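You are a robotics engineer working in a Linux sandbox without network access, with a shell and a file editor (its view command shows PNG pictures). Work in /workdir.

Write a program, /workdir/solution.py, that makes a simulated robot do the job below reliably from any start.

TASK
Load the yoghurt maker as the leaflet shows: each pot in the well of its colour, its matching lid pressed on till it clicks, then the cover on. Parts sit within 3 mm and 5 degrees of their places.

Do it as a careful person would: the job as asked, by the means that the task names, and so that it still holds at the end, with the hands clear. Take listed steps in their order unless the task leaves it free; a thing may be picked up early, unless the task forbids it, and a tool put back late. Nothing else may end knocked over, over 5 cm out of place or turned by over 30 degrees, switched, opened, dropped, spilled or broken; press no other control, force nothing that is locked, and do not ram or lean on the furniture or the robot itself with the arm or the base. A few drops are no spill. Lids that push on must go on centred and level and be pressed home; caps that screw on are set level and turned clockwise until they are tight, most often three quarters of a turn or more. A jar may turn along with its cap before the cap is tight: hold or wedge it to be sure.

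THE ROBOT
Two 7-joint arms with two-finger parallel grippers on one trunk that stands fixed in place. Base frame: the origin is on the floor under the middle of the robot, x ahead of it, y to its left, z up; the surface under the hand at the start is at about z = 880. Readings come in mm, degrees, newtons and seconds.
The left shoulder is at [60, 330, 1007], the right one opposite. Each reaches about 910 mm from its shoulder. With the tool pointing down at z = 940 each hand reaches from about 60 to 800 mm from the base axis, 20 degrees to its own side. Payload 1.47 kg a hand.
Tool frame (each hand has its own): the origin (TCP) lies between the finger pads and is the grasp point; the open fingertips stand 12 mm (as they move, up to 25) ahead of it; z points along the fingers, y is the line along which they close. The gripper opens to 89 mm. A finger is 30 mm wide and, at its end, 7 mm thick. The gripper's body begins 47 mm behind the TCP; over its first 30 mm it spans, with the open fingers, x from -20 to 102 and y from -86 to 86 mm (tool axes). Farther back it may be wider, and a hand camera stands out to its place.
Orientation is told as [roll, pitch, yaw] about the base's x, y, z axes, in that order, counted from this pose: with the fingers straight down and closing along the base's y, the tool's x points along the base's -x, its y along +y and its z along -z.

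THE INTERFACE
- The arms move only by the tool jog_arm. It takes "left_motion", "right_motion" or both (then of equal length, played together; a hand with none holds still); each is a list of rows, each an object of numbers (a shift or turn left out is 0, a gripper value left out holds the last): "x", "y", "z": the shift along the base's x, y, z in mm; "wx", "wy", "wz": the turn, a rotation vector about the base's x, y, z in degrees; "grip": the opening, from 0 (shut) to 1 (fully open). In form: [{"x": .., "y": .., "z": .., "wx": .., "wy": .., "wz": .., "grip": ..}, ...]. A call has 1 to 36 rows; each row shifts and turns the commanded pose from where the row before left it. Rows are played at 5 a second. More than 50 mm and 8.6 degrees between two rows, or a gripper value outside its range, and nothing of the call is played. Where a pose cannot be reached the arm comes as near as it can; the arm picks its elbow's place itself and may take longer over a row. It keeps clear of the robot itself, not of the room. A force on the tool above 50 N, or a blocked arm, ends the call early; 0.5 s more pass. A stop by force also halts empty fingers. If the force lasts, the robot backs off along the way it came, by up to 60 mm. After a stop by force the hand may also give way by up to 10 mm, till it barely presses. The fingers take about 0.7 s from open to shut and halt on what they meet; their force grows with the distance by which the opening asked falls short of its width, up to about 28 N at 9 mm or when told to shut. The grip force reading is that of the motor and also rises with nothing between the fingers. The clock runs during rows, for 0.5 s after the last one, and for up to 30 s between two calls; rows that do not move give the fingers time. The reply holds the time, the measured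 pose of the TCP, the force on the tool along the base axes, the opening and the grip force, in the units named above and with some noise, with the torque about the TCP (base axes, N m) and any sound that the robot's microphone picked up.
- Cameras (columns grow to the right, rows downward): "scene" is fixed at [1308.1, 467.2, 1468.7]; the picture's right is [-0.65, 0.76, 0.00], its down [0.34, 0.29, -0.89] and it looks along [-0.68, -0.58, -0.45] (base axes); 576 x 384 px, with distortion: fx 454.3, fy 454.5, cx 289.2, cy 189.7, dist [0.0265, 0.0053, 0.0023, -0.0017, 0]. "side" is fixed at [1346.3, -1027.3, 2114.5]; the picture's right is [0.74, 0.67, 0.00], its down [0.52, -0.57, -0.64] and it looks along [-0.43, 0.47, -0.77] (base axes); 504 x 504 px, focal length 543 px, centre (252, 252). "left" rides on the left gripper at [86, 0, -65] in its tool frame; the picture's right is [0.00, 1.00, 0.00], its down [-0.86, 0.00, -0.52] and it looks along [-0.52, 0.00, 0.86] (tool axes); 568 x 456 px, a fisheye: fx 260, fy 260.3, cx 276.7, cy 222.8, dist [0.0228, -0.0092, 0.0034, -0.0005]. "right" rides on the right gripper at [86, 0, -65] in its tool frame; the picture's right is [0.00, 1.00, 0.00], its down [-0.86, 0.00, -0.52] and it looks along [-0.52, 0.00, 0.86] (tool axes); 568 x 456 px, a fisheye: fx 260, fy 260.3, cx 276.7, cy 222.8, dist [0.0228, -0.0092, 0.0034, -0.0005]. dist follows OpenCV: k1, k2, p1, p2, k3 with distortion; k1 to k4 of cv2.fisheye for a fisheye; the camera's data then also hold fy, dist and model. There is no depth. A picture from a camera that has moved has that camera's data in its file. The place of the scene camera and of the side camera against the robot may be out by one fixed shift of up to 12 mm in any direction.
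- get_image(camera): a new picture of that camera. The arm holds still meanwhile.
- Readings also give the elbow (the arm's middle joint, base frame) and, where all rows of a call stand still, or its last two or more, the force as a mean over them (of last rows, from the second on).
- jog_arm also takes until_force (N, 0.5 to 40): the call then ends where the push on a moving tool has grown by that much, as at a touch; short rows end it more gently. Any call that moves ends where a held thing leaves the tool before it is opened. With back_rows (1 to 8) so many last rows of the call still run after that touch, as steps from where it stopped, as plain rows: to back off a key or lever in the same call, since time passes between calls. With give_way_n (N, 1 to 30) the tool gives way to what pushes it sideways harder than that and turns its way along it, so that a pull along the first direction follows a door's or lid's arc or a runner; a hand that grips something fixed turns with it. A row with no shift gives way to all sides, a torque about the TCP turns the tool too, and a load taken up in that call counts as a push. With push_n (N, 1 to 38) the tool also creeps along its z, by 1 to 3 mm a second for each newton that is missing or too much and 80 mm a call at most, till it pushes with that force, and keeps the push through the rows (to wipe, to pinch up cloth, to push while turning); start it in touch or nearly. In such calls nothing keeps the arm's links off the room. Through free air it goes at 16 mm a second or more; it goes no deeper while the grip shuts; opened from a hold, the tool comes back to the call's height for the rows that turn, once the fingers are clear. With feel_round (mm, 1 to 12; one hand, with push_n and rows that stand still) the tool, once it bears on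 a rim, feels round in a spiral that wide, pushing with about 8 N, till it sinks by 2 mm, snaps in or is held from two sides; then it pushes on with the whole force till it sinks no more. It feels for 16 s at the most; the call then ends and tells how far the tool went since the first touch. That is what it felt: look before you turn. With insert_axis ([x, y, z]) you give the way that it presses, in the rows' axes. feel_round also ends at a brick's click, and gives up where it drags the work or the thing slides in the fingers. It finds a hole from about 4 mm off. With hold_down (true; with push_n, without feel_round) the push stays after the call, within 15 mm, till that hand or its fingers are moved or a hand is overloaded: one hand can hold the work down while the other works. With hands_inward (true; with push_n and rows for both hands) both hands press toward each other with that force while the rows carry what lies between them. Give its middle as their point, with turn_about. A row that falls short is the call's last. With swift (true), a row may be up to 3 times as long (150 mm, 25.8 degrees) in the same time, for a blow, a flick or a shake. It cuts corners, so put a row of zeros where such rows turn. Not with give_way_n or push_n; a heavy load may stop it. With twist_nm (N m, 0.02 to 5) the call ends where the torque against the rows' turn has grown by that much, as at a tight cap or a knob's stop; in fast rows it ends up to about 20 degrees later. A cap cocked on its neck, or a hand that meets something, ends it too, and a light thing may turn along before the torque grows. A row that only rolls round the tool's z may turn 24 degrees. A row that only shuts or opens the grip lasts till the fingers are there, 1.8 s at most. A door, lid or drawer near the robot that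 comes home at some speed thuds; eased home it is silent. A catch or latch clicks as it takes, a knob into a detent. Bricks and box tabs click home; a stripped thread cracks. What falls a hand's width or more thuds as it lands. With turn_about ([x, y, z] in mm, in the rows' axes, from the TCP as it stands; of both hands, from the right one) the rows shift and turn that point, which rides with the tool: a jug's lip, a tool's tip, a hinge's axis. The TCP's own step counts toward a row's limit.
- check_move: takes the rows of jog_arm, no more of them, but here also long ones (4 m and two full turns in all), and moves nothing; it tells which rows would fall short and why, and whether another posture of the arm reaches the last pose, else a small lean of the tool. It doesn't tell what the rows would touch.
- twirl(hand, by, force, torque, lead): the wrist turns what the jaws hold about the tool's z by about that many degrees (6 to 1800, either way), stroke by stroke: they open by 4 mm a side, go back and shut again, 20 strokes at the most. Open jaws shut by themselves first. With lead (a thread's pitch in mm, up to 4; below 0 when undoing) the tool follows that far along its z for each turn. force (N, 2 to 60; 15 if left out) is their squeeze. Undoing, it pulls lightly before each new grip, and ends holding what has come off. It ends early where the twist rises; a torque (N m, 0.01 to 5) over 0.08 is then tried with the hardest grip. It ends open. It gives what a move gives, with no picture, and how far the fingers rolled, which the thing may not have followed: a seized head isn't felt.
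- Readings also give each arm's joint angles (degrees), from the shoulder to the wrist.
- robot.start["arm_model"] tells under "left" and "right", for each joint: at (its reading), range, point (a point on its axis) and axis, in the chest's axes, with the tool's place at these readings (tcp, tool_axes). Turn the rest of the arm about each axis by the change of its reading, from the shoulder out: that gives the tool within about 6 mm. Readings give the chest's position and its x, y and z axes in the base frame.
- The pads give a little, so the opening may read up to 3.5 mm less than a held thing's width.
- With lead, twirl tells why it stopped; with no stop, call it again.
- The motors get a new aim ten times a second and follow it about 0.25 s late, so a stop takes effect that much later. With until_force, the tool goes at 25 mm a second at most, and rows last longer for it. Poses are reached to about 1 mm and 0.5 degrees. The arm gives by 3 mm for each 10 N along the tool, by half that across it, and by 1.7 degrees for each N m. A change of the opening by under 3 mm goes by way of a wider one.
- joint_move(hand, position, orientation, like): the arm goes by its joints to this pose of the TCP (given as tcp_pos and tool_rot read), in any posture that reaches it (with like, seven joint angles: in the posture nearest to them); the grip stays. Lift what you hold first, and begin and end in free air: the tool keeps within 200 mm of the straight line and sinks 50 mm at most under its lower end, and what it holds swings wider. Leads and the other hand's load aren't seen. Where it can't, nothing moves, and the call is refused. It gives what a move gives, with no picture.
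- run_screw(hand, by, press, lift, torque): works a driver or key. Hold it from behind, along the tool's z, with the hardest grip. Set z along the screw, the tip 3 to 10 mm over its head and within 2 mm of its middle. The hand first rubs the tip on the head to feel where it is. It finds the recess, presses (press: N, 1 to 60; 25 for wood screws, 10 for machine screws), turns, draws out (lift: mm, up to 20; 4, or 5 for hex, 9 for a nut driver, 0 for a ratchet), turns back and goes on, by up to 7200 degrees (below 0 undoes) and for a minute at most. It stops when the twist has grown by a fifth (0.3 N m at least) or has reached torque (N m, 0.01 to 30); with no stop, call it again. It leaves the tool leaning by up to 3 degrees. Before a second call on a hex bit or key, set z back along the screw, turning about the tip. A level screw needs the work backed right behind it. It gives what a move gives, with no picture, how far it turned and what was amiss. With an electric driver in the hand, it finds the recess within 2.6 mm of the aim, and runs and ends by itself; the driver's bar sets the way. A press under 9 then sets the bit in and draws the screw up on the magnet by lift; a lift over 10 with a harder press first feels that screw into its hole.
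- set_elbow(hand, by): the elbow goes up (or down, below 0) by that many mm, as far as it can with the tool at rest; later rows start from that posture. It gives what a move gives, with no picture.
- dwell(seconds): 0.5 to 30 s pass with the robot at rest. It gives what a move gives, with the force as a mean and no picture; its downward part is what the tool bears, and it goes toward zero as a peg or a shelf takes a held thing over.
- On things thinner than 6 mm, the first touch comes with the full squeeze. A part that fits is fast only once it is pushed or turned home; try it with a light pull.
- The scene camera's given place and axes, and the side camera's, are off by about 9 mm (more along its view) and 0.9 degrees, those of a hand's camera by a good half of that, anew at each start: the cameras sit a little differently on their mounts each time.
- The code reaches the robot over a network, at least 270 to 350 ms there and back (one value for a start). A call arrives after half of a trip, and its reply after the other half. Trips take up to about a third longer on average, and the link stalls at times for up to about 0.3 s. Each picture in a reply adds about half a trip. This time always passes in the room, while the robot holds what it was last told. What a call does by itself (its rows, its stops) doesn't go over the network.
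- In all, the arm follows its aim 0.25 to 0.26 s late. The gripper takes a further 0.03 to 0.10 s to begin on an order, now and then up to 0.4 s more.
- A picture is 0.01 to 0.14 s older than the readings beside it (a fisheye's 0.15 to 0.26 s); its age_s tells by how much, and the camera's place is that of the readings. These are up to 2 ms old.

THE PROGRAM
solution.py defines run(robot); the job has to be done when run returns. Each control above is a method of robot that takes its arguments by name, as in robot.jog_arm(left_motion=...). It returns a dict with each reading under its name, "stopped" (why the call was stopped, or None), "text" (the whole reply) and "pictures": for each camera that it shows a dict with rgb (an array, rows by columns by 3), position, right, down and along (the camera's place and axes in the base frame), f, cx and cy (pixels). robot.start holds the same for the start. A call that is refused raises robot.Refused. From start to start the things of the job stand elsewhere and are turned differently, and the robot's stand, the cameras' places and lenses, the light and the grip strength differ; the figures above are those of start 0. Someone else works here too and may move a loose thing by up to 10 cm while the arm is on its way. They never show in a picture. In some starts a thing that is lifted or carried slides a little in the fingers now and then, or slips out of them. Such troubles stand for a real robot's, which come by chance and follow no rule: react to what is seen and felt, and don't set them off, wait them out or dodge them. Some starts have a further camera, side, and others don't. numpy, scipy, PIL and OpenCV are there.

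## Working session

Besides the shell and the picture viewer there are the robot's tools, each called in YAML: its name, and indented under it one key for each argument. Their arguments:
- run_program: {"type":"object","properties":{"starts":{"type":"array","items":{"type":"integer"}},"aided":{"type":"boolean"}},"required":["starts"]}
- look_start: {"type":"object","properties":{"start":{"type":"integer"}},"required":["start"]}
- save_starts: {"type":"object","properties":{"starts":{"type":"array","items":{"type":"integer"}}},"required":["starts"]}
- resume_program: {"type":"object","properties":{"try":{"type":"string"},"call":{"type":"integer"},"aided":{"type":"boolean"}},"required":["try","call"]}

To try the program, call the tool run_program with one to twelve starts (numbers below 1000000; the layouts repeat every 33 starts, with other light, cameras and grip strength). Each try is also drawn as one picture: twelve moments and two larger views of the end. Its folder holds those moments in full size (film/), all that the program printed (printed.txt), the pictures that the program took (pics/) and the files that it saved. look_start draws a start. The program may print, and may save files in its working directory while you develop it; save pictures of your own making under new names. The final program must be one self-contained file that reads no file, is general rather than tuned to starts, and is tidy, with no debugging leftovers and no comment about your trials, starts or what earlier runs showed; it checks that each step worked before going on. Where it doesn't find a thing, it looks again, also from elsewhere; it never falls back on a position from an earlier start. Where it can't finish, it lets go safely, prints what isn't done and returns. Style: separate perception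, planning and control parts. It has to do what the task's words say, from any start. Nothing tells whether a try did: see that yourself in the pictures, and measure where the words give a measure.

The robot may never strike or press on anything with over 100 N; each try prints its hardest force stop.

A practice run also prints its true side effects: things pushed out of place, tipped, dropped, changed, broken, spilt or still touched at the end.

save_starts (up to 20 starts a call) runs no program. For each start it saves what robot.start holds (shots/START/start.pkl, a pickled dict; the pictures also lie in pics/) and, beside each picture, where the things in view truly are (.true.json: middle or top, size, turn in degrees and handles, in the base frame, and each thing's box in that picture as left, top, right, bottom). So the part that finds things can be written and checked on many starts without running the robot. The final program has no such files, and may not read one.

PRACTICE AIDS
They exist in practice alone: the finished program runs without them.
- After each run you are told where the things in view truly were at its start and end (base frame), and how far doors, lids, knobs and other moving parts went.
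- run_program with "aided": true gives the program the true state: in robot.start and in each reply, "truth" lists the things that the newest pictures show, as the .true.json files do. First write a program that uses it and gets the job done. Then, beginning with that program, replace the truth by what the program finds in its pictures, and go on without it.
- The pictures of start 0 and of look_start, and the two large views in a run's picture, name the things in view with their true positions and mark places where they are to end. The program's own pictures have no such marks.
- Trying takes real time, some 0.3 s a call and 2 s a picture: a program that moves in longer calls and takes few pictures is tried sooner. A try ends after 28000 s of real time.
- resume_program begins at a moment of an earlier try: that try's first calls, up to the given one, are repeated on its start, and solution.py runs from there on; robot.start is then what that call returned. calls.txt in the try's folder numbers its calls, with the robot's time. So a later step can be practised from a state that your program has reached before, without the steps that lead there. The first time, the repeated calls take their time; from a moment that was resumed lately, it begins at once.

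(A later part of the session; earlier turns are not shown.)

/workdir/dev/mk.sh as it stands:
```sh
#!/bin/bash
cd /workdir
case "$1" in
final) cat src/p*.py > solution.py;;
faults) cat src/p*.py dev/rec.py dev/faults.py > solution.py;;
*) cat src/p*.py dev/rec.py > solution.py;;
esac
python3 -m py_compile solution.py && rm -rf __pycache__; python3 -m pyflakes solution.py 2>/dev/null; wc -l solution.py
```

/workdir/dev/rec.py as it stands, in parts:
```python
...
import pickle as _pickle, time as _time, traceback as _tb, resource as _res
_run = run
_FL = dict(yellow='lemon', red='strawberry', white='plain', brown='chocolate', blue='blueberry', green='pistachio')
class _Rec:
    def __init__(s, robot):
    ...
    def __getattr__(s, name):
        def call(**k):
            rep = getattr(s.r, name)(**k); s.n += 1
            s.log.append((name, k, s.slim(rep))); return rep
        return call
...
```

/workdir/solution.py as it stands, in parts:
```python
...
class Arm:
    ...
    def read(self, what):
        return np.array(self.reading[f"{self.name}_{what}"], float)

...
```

run_program:
  starts: [90,91,92,93,94,95,96,97]

```text
start 90: the program ran to its end; ended at 687 s after 310 calls; force stops 0; side effects: none; picture: runs/021_start90/film.png
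truly, at the start (base frame, mm): yoghurt maker middle [605.0, -180.0, 905.0], turned -90.0 degrees; plain yoghurt pot middle [366.0, 96.0, 916.0], turned 2.0 degrees; strawberry yoghurt pot middle [610.0, 175.0, 925.0], turned -65.0 degrees; lemon yoghurt pot middle [697.0, 261.0, 925.0], turned -110.0 degrees; pistachio yoghurt pot middle [425.0, 195.0, 916.0], turned -97.0 degrees; blueberry yoghurt pot middle [699.0, 92.0, 925.0], turned -67.0 degrees; chocolate yoghurt pot middle [697.0, 175.0, 925.0], turned -101.0 degrees; yoghurt maker cover middle [587.0, -424.0, 927.0], turned -85.0 degrees; white pot lid middle [562.0, 273.0, 897.0], turned 112.0 degrees; red pot lid middle [413.0, -7.0, 888.0], turned -164.0 degrees; yellow pot lid middle [695.0, -9.0, 897.0], turned 102.0 degrees; green pot lid middle [523.0, 175.0, 897.0], turned 90.0 degrees; blue pot lid middle [591.0, 85.0, 897.0], turned 162.0 degrees; brown pot lid middle [439.0, -136.0, 888.0], turned 173.0 degrees; walnut middle [508.0, 552.0, 903.0], turned -54.0 degrees; walnut middle [521.0, 575.0, 902.0], turned -178.0 degrees
truly, at the end (base frame, mm): yoghurt maker middle [605.0, -180.0, 905.0], turned -90.0 degrees; plain yoghurt pot middle [607.0, -252.0, 940.0], turned -119.0 degrees; strawberry yoghurt pot middle [671.0, -216.0, 940.0], turned -162.0 degrees; lemon yoghurt pot middle [671.0, -144.0, 940.0], turned 159.0 degrees; pistachio yoghurt pot middle [608.0, -108.0, 940.0], turned -132.0 degrees; blueberry yoghurt pot middle [547.0, -143.0, 940.0], turned -105.0 degrees; chocolate yoghurt pot middle [546.0, -215.0, 940.0], turned 159.0 degrees; yoghurt maker cover middle [608.0, -179.0, 971.0], turned -60.0 degrees; white pot lid middle [607.0, -252.0, 973.0], turned -166.0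 degrees; red pot lid middle [671.0, -216.0, 973.0], turned 60.0 degrees; yellow pot lid middle [671.0, -144.0, 973.0], turned 55.0 degrees; green pot lid middle [608.0, -108.0, 973.0], turned 68.0 degrees; blue pot lid middle [547.0, -143.0, 973.0], turned 58.0 degrees; brown pot lid middle [546.0, -215.0, 973.0], turned 142.0 degrees; lever middle [662.0, 420.0, 1069.0], turned to 0.1 degrees (shut 0.0, open 85.0); walnut middle [508.0, 552.0, 903.0], turned -54.0 degrees
truly, parts that move: lever turns from 0 (shut) to 85 (open) degrees: 0.1 at the start, 0.1 to 0.1 on the way, 0.1 at the end; switch turns from -7 (shut) to 7 (open) degrees: -7 at the start, -7 to -7 on the way, -7 at the end; sandwich press switch turns from -7 (shut) to 7 (open) degrees: -7 at the start, -7 to -7 on the way, -7 at the end; second upper bench drawer from the left slides from 0 (shut) to 405 (open) mm: 0 at the start, 0 to 0 on the way, 0 at the end; third upper bench drawer from the left slides from 0 (shut) to 405 (open) mm: 0 at the start, 0 to 0 on the way, 0 at the end; reamer turns from 0 (shut) to 90 (open) degrees: 0 at the start, 0 to 0 on the way, 0 at the end
The yoghurt maker is loaded and covered.

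start 91: the program ran to its end; ended at 709 s after 328 calls; force stops 0; side effects: none; picture: runs/021_start91/film.png
truly, at the start (base frame, mm): yoghurt maker middle [609.0, -193.0, 905.0], turned -94.0 degrees; plain yoghurt pot middle [699.0, 154.0, 925.0], turned 113.0 degrees; strawberry yoghurt pot middle [610.0, 175.0, 925.0], turned -65.0 degrees; lemon yoghurt pot middle [697.0, 261.0, 925.0], turned -110.0 degrees; pistachio yoghurt pot middle [610.0, 261.0, 925.0], turned -74.0 degrees; blueberry yoghurt pot middle [681.0, -8.0, 925.0], turned 157.0 degrees; chocolate yoghurt pot middle [373.0, 108.0, 916.0], turned -35.0 degrees; yoghurt maker cover middle [532.0, -457.0, 927.0], turned -2.0 degrees; white pot lid middle [523.0, 261.0, 897.0], turned 90.0 degrees; red pot lid middle [433.0, -74.0, 888.0], turned 80.0 degrees; yellow pot lid middle [547.0, -11.0, 897.0], turned 55.0 degrees; green pot lid middle [523.0, 175.0, 897.0], turned 90.0 degrees; blue pot lid middle [610.0, 89.0, 897.0], turned 90.0 degrees; brown pot lid middle [523.0, 89.0, 897.0], turned 90.0 degrees; lever middle [662.0, 420.0, 1069.0], turned to 0.1 degrees (shut 0.0, open 85.0); yoghurt pot board middle [610.0, 132.0, 884.0], turned -90.0 degrees
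truly, at the end (base frame, mm): yoghurt maker middle [609.0, -193.0, 905.0], turned -94.0 degrees; plain yoghurt pot middle [608.0, -264.0, 940.0], turned -50.0 degrees; strawberry yoghurt pot middle [673.0, -232.0, 940.0], turned -178.0 degrees; lemon yoghurt pot middle [676.0, -160.0, 940.0], turned 154.0 degrees; pistachio yoghurt pot middle [616.0, -120.0, 940.0], turned 151.0 degrees; blueberry yoghurt pot middle [553.0, -153.0, 940.0], turned 144.0 degrees; chocolate yoghurt pot middle [547.0, -225.0, 940.0], turned -101.0 degrees; yoghurt maker cover middle [612.0, -192.0, 971.0], turned 27.0 degrees; white pot lid middle [608.0, -264.0, 973.0], turned 176.0 degrees; red pot lid middle [673.0, -232.0, 973.0], turned -52.0 degrees; yellow pot lid middle [676.0, -160.0, 973.0], turned 13.0 degrees; green pot lid middle [616.0, -120.0, 973.0], turned 62.0 degrees; blue pot lid middle [553.0, -153.0, 973.0], turned -20.0 degrees; brown pot lid middle [547.0, -225.0, 973.0], turned 36.0 degrees; lever middle [662.0, 420.0, 1069.0], turned to 0.1 degrees (shut 0.0, open 85.0); nut bowl middle [520.0, 560.0, 901.0], turned 90.0 degrees
truly, parts that move: lever turns from 0 (shut) to 85 (open) degrees: 0.1 at the start, 0.1 to 0.1 on the way, 0.1 at the end; switch turns from -7 (shut) to 7 (open) degrees: -7 at the start, -7 to -7 on the way, -7 at the end; second upper bench drawer from the left slides from 0 (shut) to 405 (open) mm: 0 at the start, 0 to 0 on the way, 0 at the end; sandwich press switch turns from -7 (shut) to 7 (open) degrees: -7 at the start, -7 to -7 on the way, -7 at the end; reamer turns from 0 (shut) to 90 (open) degrees: 0 at the start, 0 to 0 on the way, 0 at the end; third upper bench drawer from the left slides from 0 (shut) to 405 (open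) mm: 0 at the start, 0 to 0 on the way, 0 at the end; second lower bench drawer from the left slides from 0 (shut) to 405 (open) mm: 0 at the start, 0 to 0 on the way, 0 at the end
The yoghurt maker is loaded and covered.

start 92: the program ran to its end; ended at 635 s after 295 calls; force stops 0; side effects: none; picture: runs/021_start92/film.png
truly, at the start (base frame, mm): yoghurt maker middle [605.0, -230.0, 905.0], turned -90.0 degrees; plain yoghurt pot middle [500.0, -66.0, 925.0], turned 128.0 degrees; strawberry yoghurt pot middle [308.0, 154.0, 916.0], turned -55.0 degrees; lemon yoghurt pot middle [697.0, 211.0, 925.0], turned -110.0 degrees; pistachio yoghurt pot middle [608.0, 242.0, 925.0], turned -51.0 degrees; blueberry yoghurt pot middle [697.0, -47.0, 925.0], turned -83.0 degrees; chocolate yoghurt pot middle [697.0, 125.0, 925.0], turned -101.0 degrees; yoghurt maker cover middle [491.0, -493.0, 927.0], turned 80.0 degrees; white pot lid middle [523.0, 211.0, 897.0], turned 90.0 degrees; red pot lid middle [409.0, 174.0, 888.0], turned -49.0 degrees; yellow pot lid middle [610.0, -47.0, 897.0], turned 90.0 degrees; green pot lid middle [523.0, 125.0, 897.0], turned 90.0 degrees; blue pot lid middle [577.0, 47.0, 897.0], turned 107.0 degrees; brown pot lid middle [407.0, -58.0, 888.0], turned 178.0 degrees; lever middle [662.0, 370.0, 1069.0], turned to 0.1 degrees (shut 0.0, open 85.0); yoghurt pot board middle [610.0, 82.0, 884.0], turned -90.0 degrees
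truly, at the end (base frame, mm): yoghurt maker middle [605.0, -230.0, 905.0], turned -90.0 degrees; plain yoghurt pot middle [609.0, -302.0, 940.0], turned 31.0 degrees; strawberry yoghurt pot middle [671.0, -265.0, 940.0], turned -124.0 degrees; lemon yoghurt pot middle [669.0, -194.0, 940.0], turned 167.0 degrees; pistachio yoghurt pot middle [608.0, -157.0, 940.0], turned -176.0 degrees; blueberry yoghurt pot middle [546.0, -193.0, 940.0], turned 170.0 degrees; chocolate yoghurt pot middle [546.0, -266.0, 940.0], turned 165.0 degrees; yoghurt maker cover middle [607.0, -230.0, 971.0], turned 111.0 degrees; white pot lid middle [609.0, -302.0, 973.0], turned 65.0 degrees; red pot lid middle [671.0, -265.0, 973.0], turned -171.0 degrees; yellow pot lid middle [669.0, -194.0, 973.0], turned 75.0 degrees; green pot lid middle [608.0, -157.0, 973.0], turned 75.0 degrees; blue pot lid middle [546.0, -193.0, 973.0], turned 3.0 degrees; brown pot lid middle [546.0, -266.0, 973.0], turned 133.0 degrees; walnut middle [507.0, 502.0, 903.0], turned -54.0 degrees; nut bowl middle [520.0, 510.0, 901.0], turned 90.0 degrees
truly, parts that move: lever turns from 0 (shut) to 85 (open) degrees: 0.1 at the start, 0.1 to 0.1 on the way, 0.1 at the end; switch turns from -7 (shut) to 7 (open) degrees: -7 at the start, -7 to -7 on the way, -7 at the end; second upper bench drawer from the left slides from 0 (shut) to 405 (open) mm: 0 at the start, 0 to 0 on the way, 0 at the end; sandwich press switch turns from -7 (shut) to 7 (open) degrees: -7 at the start, -7 to -7 on the way, -7 at the end; third upper bench drawer from the left slides from 0 (shut) to 405 (open) mm: 0 at the start, 0 to 0 on the way, 0 at the end
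The yoghurt maker is loaded and covered.

start 93: the program ran to its end; ended at 797 s after 373 calls; force stops 0; side effects: none; picture: runs/021_start93/film.png
truly, at the start (base frame, mm): yoghurt maker middle [636.0, -180.0, 905.0], turned -88.0 degrees; plain yoghurt pot middle [733.0, 84.0, 925.0], turned -170.0 degrees; strawberry yoghurt pot middle [660.0, 175.0, 925.0], turned -65.0 degrees; lemon yoghurt pot middle [745.0, 219.0, 925.0], turned 5.0 degrees; pistachio yoghurt pot middle [653.0, 272.0, 925.0], turned 12.0 degrees; blueberry yoghurt pot middle [747.0, 3.0, 925.0], turned -83.0 degrees; chocolate yoghurt pot middle [433.0, 152.0, 916.0], turned 131.0 degrees; yoghurt maker cover middle [657.0, -444.0, 927.0], turned -88.0 degrees; white pot lid middle [573.0, 261.0, 897.0], turned 90.0 degrees; red pot lid middle [430.0, -3.0, 888.0], turned 129.0 degrees; yellow pot lid middle [660.0, 3.0, 897.0], turned 90.0 degrees; green pot lid middle [573.0, 175.0, 897.0], turned 90.0 degrees; blue pot lid middle [660.0, 89.0, 897.0], turned 90.0 degrees; brown pot lid middle [572.0, 30.0, 897.0], turned -93.0 degrees
truly, at the end (base frame, mm): yoghurt maker middle [636.0, -180.0, 905.0], turned -88.0 degrees; plain yoghurt pot middle [642.0, -252.0, 940.0], turned -62.0 degrees; strawberry yoghurt pot middle [703.0, -214.0, 940.0], turned -152.0 degrees; lemon yoghurt pot middle [699.0, -141.0, 940.0], turned 177.0 degrees; pistachio yoghurt pot middle [637.0, -108.0, 940.0], turned -95.0 degrees; blueberry yoghurt pot middle [576.0, -147.0, 940.0], turned 161.0 degrees; chocolate yoghurt pot middle [577.0, -218.0, 940.0], turned 76.0 degrees; yoghurt maker cover middle [639.0, -181.0, 971.0], turned -63.0 degrees; white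 pot lid middle [642.0, -252.0, 973.0], turned -170.0 degrees; red pot lid middle [703.0, -214.0, 973.0], turned -2.0 degrees; yellow pot lid middle [699.0, -141.0, 973.0], turned 83.0 degrees; green pot lid middle [637.0, -108.0, 973.0], turned 72.0 degrees; blue pot lid middle [576.0, -147.0, 973.0], turned 123.0 degrees; brown pot lid middle [577.0, -218.0, 973.0], turned -134.0 degrees; walnut middle [557.0, 552.0, 903.0], turned -54.0 degrees; nut bowl middle [570.0, 560.0, 901.0], turned 90.0 degrees
truly, parts that move: switch turns from -7 (shut) to 7 (open) degrees: -7 at the start, -7 to -7 on the way, -7 at the end; third upper bench drawer from the left slides from 0 (shut) to 405 (open) mm: 0 at the start, 0 to 0 on the way, 0 at the end; lever turns from 0 (shut) to 85 (open) degrees: 0.1 at the start, 0.1 to 0.1 on the way, 0.1 at the end; second upper bench drawer from the left slides from 0 (shut) to 405 (open) mm: 0 at the start, 0 to 0 on the way, 0 at the end; sandwich press switch turns from -7 (shut) to 7 (open) degrees: -7 at the start, -7 to -7 on the way, -7 at the end; reamer turns from 0 (shut) to 90 (open) degrees: 0 at the start, 0 to 0 on the way, 0 at the end
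yellow pot: the fingers did not get round it; looking again
The yoghurt maker is loaded and covered.

start 94: the program ran to its end; ended at 656 s after 309 calls; force stops 0; side effects: none; picture: runs/021_start94/film.png
truly, at the start (base frame, mm): yoghurt maker middle [605.0, -230.0, 905.0], turned -90.0 degrees; plain yoghurt pot middle [697.0, 39.0, 925.0], turned -92.0 degrees; strawberry yoghurt pot middle [521.0, 141.0, 925.0], turned -70.0 degrees; lemon yoghurt pot middle [697.0, 211.0, 925.0], turned -110.0 degrees; pistachio yoghurt pot middle [538.0, 244.0, 925.0], turned 177.0 degrees; blueberry yoghurt pot middle [697.0, -47.0, 925.0], turned -83.0 degrees; chocolate yoghurt pot middle [697.0, 125.0, 925.0], turned -101.0 degrees; yoghurt maker cover middle [542.0, -474.0, 927.0], turned -3.0 degrees; white pot lid middle [382.0, 159.0, 888.0], turned -104.0 degrees; red pot lid middle [523.0, -47.0, 897.0], turned 90.0 degrees; yellow pot lid middle [606.0, -66.0, 897.0], turned -7.0 degrees; green pot lid middle [425.0, -182.0, 888.0], turned 77.0 degrees; blue pot lid middle [610.0, 39.0, 897.0], turned 90.0 degrees; brown pot lid middle [465.0, 34.0, 894.0], turned -108.0 degrees; yoghurt pot board middle [610.0, 82.0, 884.0], turned -90.0 degrees; lever middle [662.0, 370.0, 1069.0], turned to 0.1 degrees (shut 0.0, open 85.0)
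truly, at the end (base frame, mm): yoghurt maker middle [605.0, -230.0, 905.0], turned -90.0 degrees; plain yoghurt pot middle [608.0, -302.0, 940.0], turned 9.0 degrees; strawberry yoghurt pot middle [671.0, -266.0, 940.0], turned -124.0 degrees; lemon yoghurt pot middle [670.0, -194.0, 940.0], turned 164.0 degrees; pistachio yoghurt pot middle [607.0, -158.0, 940.0], turned 53.0 degrees; blueberry yoghurt pot middle [545.0, -194.0, 940.0], turned -92.0 degrees; chocolate yoghurt pot middle [546.0, -265.0, 940.0], turned 167.0 degrees; yoghurt maker cover middle [609.0, -230.0, 971.0], turned 24.0 degrees; white pot lid middle [608.0, -302.0, 973.0], turned 67.0 degrees; red pot lid middle [671.0, -266.0, 973.0], turned -33.0 degrees; yellow pot lid middle [670.0, -194.0, 973.0], turned -2.0 degrees; green pot lid middle [607.0, -158.0, 973.0], turned 86.0 degrees; blue pot lid middle [545.0, -194.0, 973.0], turned -10.0 degrees; brown pot lid middle [546.0, -265.0, 973.0], turned -157.0 degrees; nut bowl middle [520.0, 510.0, 901.0], turned 90.0 degrees; lever middle [662.0, 370.0, 1069.0], turned to 0.1 degrees (shut 0.0, open 85.0)
truly, parts that move: lever turns from 0 (shut) to 85 (open) degrees: 0.1 at the start, 0.1 to 0.1 on the way, 0.1 at the end; switch turns from -7 (shut) to 7 (open) degrees: -7 at the start, -7 to -7 on the way, -7 at the end; sandwich press switch turns from -7 (shut) to 7 (open) degrees: -7 at the start, -7 to -7 on the way, -7 at the end; reamer turns from 0 (shut) to 90 (open) degrees: 0 at the start, 0 to 0 on the way, 0 at the end
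The yoghurt maker is loaded and covered.

start 95: the program ran to its end; ended at 672 s after 314 calls; force stops 0; side effects: none; picture: runs/021_start95/film.png
truly, at the start (base frame, mm): yoghurt maker middle [618.0, -233.0, 905.0], turned -90.0 degrees; plain yoghurt pot middle [684.0, -20.0, 925.0], turned 173.0 degrees; strawberry yoghurt pot middle [610.0, 125.0, 925.0], turned -65.0 degrees; lemon yoghurt pot middle [697.0, 211.0, 925.0], turned -110.0 degrees; pistachio yoghurt pot middle [610.0, 211.0, 925.0], turned -74.0 degrees; blueberry yoghurt pot middle [412.0, -96.0, 916.0], turned -175.0 degrees; chocolate yoghurt pot middle [697.0, 125.0, 925.0], turned -101.0 degrees; yoghurt maker cover middle [607.0, -479.0, 927.0], turned -92.0 degrees; white pot lid middle [470.0, 239.0, 894.0], turned -169.0 degrees; red pot lid middle [523.0, -47.0, 897.0], turned 90.0 degrees; yellow pot lid middle [610.0, -47.0, 897.0], turned 90.0 degrees; green pot lid middle [388.0, 20.0, 888.0], turned 56.0 degrees; blue pot lid middle [610.0, 39.0, 897.0], turned 90.0 degrees; brown pot lid middle [523.0, 39.0, 897.0], turned 90.0 degrees; yoghurt pot board middle [610.0, 82.0, 884.0], turned -90.0 degrees; lever middle [662.0, 370.0, 1069.0], turned to 0.1 degrees (shut 0.0, open 85.0)
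truly, at the end (base frame, mm): yoghurt maker middle [618.0, -233.0, 905.0], turned -90.0 degrees; plain yoghurt pot middle [622.0, -304.0, 940.0], turned 65.0 degrees; strawberry yoghurt pot middle [684.0, -268.0, 940.0], turned -167.0 degrees; lemon yoghurt pot middle [683.0, -196.0, 940.0], turned 164.0 degrees; pistachio yoghurt pot middle [620.0, -161.0, 940.0], turned 167.0 degrees; blueberry yoghurt pot middle [558.0, -197.0, 940.0], turned 83.0 degrees; chocolate yoghurt pot middle [558.0, -268.0, 940.0], turned 165.0 degrees; yoghurt maker cover middle [621.0, -234.0, 971.0], turned -67.0 degrees; white pot lid middle [622.0, -304.0, 973.0], turned 10.0 degrees; red pot lid middle [684.0, -268.0, 973.0], turned -5.0 degrees; yellow pot lid middle [683.0, -196.0, 973.0], turned 80.0 degrees; green pot lid middle [620.0, -161.0, 973.0], turned 36.0 degrees; blue pot lid middle [558.0, -197.0, 973.0], turned -11.0 degrees; brown pot lid middle [558.0, -268.0, 973.0], turned 43.0 degrees; walnut middle [507.0, 502.0, 903.0], turned -54.0 degrees; nut bowl middle [520.0, 510.0, 901.0], turned 90.0 degrees
truly, parts that move: lever turns from 0 (shut) to 85 (open) degrees: 0.1 at the start, 0.1 to 0.1 on the way, 0.1 at the end; switch turns from -7 (shut) to 7 (open) degrees: -7 at the start, -7 to -7 on the way, -7 at the end; second upper bench drawer from the left slides from 0 (shut) to 405 (open) mm: 0 at the start, 0 to 0 on the way, 0 at the end; sandwich press switch turns from -7 (shut) to 7 (open) degrees: -7 at the start, -7 to -7 on the way, -7 at the end; third upper bench drawer from the left slides from 0 (shut) to 405 (open) mm: 0 at the start, 0 to 0 on the way, 0 at the end; reamer turns from 0 (shut) to 90 (open) degrees: 0 at the start, 0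 to 0 on the way, 0 at the end; second lower bench drawer from the left slides from 0 (shut) to 405 (open) mm: 0 at the start, 0 to 0 on the way, 0 at the end
The yoghurt maker is loaded and covered.

start 96: the program ran to its end; ended at 636 s after 292 calls; force stops 0; side effects: none; picture: runs/021_start96/film.png
truly, at the start (base frame, mm): yoghurt maker middle [605.0, -280.0, 905.0], turned -90.0 degrees; plain yoghurt pot middle [697.0, -11.0, 925.0], turned -92.0 degrees; strawberry yoghurt pot middle [401.0, 150.0, 916.0], turned 136.0 degrees; lemon yoghurt pot middle [697.0, 161.0, 925.0], turned -110.0 degrees; pistachio yoghurt pot middle [610.0, 161.0, 925.0], turned -74.0 degrees; blueberry yoghurt pot middle [354.0, -53.0, 916.0], turned -39.0 degrees; chocolate yoghurt pot middle [688.0, -99.0, 925.0], turned -121.0 degrees; yoghurt maker cover middle [597.0, -545.0, 927.0], turned -97.0 degrees; white pot lid middle [523.0, 161.0, 897.0], turned 90.0 degrees; red pot lid middle [467.0, -114.0, 895.0], turned -106.0 degrees; yellow pot lid middle [604.0, -121.0, 897.0], turned 4.0 degrees; green pot lid middle [523.0, 75.0, 897.0], turned 90.0 degrees; blue pot lid middle [610.0, -11.0, 897.0], turned 90.0 degrees; brown pot lid middle [523.0, -11.0, 897.0], turned 90.0 degrees; yoghurt pot board middle [610.0, 32.0, 884.0], turned -90.0 degrees; lever middle [662.0, 320.0, 1069.0], turned to 0.1 degrees (shut 0.0, open 85.0)
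truly, at the end (base frame, mm): yoghurt maker middle [605.0, -280.0, 905.0], turned -90.0 degrees; plain yoghurt pot middle [608.0, -351.0, 940.0], turned -178.0 degrees; strawberry yoghurt pot middle [671.0, -316.0, 940.0], turned 71.0 degrees; lemon yoghurt pot middle [671.0, -243.0, 940.0], turned 160.0 degrees; pistachio yoghurt pot middle [608.0, -207.0, 940.0], turned 175.0 degrees; blueberry yoghurt pot middle [546.0, -243.0, 940.0], turned -150.0 degrees; chocolate yoghurt pot middle [545.0, -317.0, 940.0], turned -148.0 degrees; yoghurt maker cover middle [608.0, -281.0, 971.0], turned -69.0 degrees; white pot lid middle [608.0, -351.0, 973.0], turned -27.0 degrees; red pot lid middle [671.0, -316.0, 973.0], turned 128.0 degrees; yellow pot lid middle [671.0, -243.0, 973.0], turned 11.0 degrees; green pot lid middle [608.0, -207.0, 973.0], turned 76.0 degrees; blue pot lid middle [546.0, -243.0, 973.0], turned -8.0 degrees; brown pot lid middle [545.0, -317.0, 973.0], turned 50.0 degrees; nut bowl middle [520.0, 460.0, 901.0], turned 90.0 degrees; lever middle [662.0, 320.0, 1069.0], turned to 0.1 degrees (shut 0.0, open 85.0)
truly, parts that move: lever turns from 0 (shut) to 85 (open) degrees: 0.1 at the start, 0.1 to 0.1 on the way, 0.1 at the end; switch turns from -7 (shut) to 7 (open) degrees: -7 at the start, -7 to -7 on the way, -7 at the end; vent key slides from 0 (shut) to 2 (open) mm: -0 at the start, -0 to -0 on the way, -0 at the end; second upper bench drawer from the left slides from 0 (shut) to 405 (open) mm: 0 at the start, 0 to 0 on the way, 0 at the end; sandwich press switch turns from -7 (shut) to 7 (open) degrees: -7 at the start, -7 to -7 on the way, -7 at the end; second lower bench drawer from the left slides from 0 (shut) to 405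 (open) mm: 0 at the start, 0 to 0 on the way, 0 at the end; reamer turns from 0 (shut) to 90 (open) degrees: 0 at the start, 0 to 0 on the way, 0 at the end; third upper bench drawer from the left slides from 0 (shut) to 405 (open) mm: 0 at the start, 0 to 0 on the way, 0 at the end
The yoghurt maker is loaded and covered.

start 97: the program ran to its end; ended at 3484 s after 1536 calls; force stops 0; side effects: none; picture: runs/021_start97/film.png
truly, at the start (base frame, mm): yoghurt maker middle [605.0, -280.0, 905.0], turned -90.0 degrees; plain yoghurt pot middle [676.0, 6.0, 925.0], turned -88.0 degrees; strawberry yoghurt pot middle [583.0, 86.0, 925.0], turned -61.0 degrees; lemon yoghurt pot middle [665.0, 177.0, 925.0], turned -106.0 degrees; pistachio yoghurt pot middle [578.0, 171.0, 925.0], turned -70.0 degrees; blueberry yoghurt pot middle [682.0, -80.0, 925.0], turned -79.0 degrees; chocolate yoghurt pot middle [670.0, 91.0, 925.0], turned -97.0 degrees; yoghurt maker cover middle [617.0, -527.0, 927.0], turned -93.0 degrees; white pot lid middle [453.0, -101.0, 894.0], turned -74.0 degrees; red pot lid middle [561.0, -110.0, 897.0], turned -98.0 degrees; yellow pot lid middle [435.0, -260.0, 888.0], turned 80.0 degrees; green pot lid middle [436.0, 73.0, 894.0], turned 115.0 degrees; blue pot lid middle [589.0, 0.0, 897.0], turned 94.0 degrees; brown pot lid middle [502.0, -6.0, 897.0], turned 94.0 degrees; lever middle [662.0, 320.0, 1069.0], turned to 0.1 degrees (shut 0.0, open 85.0); yoghurt pot board middle [586.0, 43.0, 884.0], turned -86.0 degrees
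truly, at the end (base frame, mm): yoghurt maker middle [605.0, -279.0, 905.0], turned -90.0 degrees; plain yoghurt pot middle [608.0, -352.0, 940.0], turned 12.0 degrees; strawberry yoghurt pot middle [671.0, -315.0, 940.0], turned 30.0 degrees; lemon yoghurt pot middle [672.0, -243.0, 940.0], turned 159.0 degrees; pistachio yoghurt pot middle [608.0, -207.0, 940.0], turned -175.0 degrees; blueberry yoghurt pot middle [545.0, -244.0, 940.0], turned -173.0 degrees; chocolate yoghurt pot middle [537.0, -310.0, 946.0], turned 141.0 degrees; yoghurt maker cover middle [617.0, -527.0, 927.0], turned -93.0 degrees; white pot lid middle [608.0, -352.0, 973.0], turned 1.0 degrees; red pot lid middle [671.0, -315.0, 973.0], turned 161.0 degrees; yellow pot lid middle [672.0, -243.0, 973.0], turned 61.0 degrees; green pot lid middle [608.0, -207.0, 973.0], turned 95.0 degrees; blue pot lid middle [545.0, -244.0, 973.0], turned -11.0 degrees; brown pot lid middle [516.0, -1.0, 897.0], turned -61.0 degrees; walnut middle [507.0, 452.0, 903.0], turned -54.0 degrees; nut bowl middle [520.0, 460.0, 901.0], turned 90.0 degrees
truly, parts that move: lever turns from 0 (shut) to 85 (open) degrees: 0.1 at the start, 0.1 to 0.1 on the way, 0.1 at the end; switch turns from -7 (shut) to 7 (open) degrees: -7 at the start, -7 to -7 on the way, -7 at the end; vent key slides from 0 (shut) to 2 (open) mm: -0 at the start, -0 to -0 on the way, -0 at the end; second upper bench drawer from the left slides from 0 (shut) to 405 (open) mm: 0 at the start, 0 to 0 on the way, 0 at the end; sandwich press switch turns from -7 (shut) to 7 (open) degrees: -7 at the start, -7 to -7 on the way, -7 at the end; reamer turns from 0 (shut) to 90 (open) degrees: 0 at the start, 0 to 0 on the way, 0 at the end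; third upper bench drawer from the left slides from 0 (shut) to 405 (open) mm: 0 at the start, 0 to 0 on the way, 0 at the end
white lid: it is not where it was; looking again
white lid: it does not go down into its place; looking again
white lid: it does not go down into its place; looking again
white lid: it does not go down into its place; looking again
brown lid: it does not go down into its place; looking again
brown lid: it does not go down into its place; looking again
brown lid: it does not go down into its place; looking again
brown lid: it does not go down into its place; looking again
brown lid: it does not go down into its place; looking again
brown lid: it does not go down into its place; looking again
brown lid: it does not go down into its place; looking again
brown lid: it does not go down into its place; looking again
brown lid: it does not go down into its place; looking again
brown lid: it does not go down into its place; looking again
brown lid: it does not go down into its place; looking again
brown lid: it does not go down into its place; looking again
brown lid: it does not go down into its place; looking again
brown lid: it does not go down into its place; looking again
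brown lid: it does not go down into its place; looking again
brown lid: it does not go down into its place; looking again
brown lid: the maker is not where it was; looking again
brown lid: it does not go down into its place; looking again
Stopped: too many moves went wrong.
Not in place: brown lid, cover.
```

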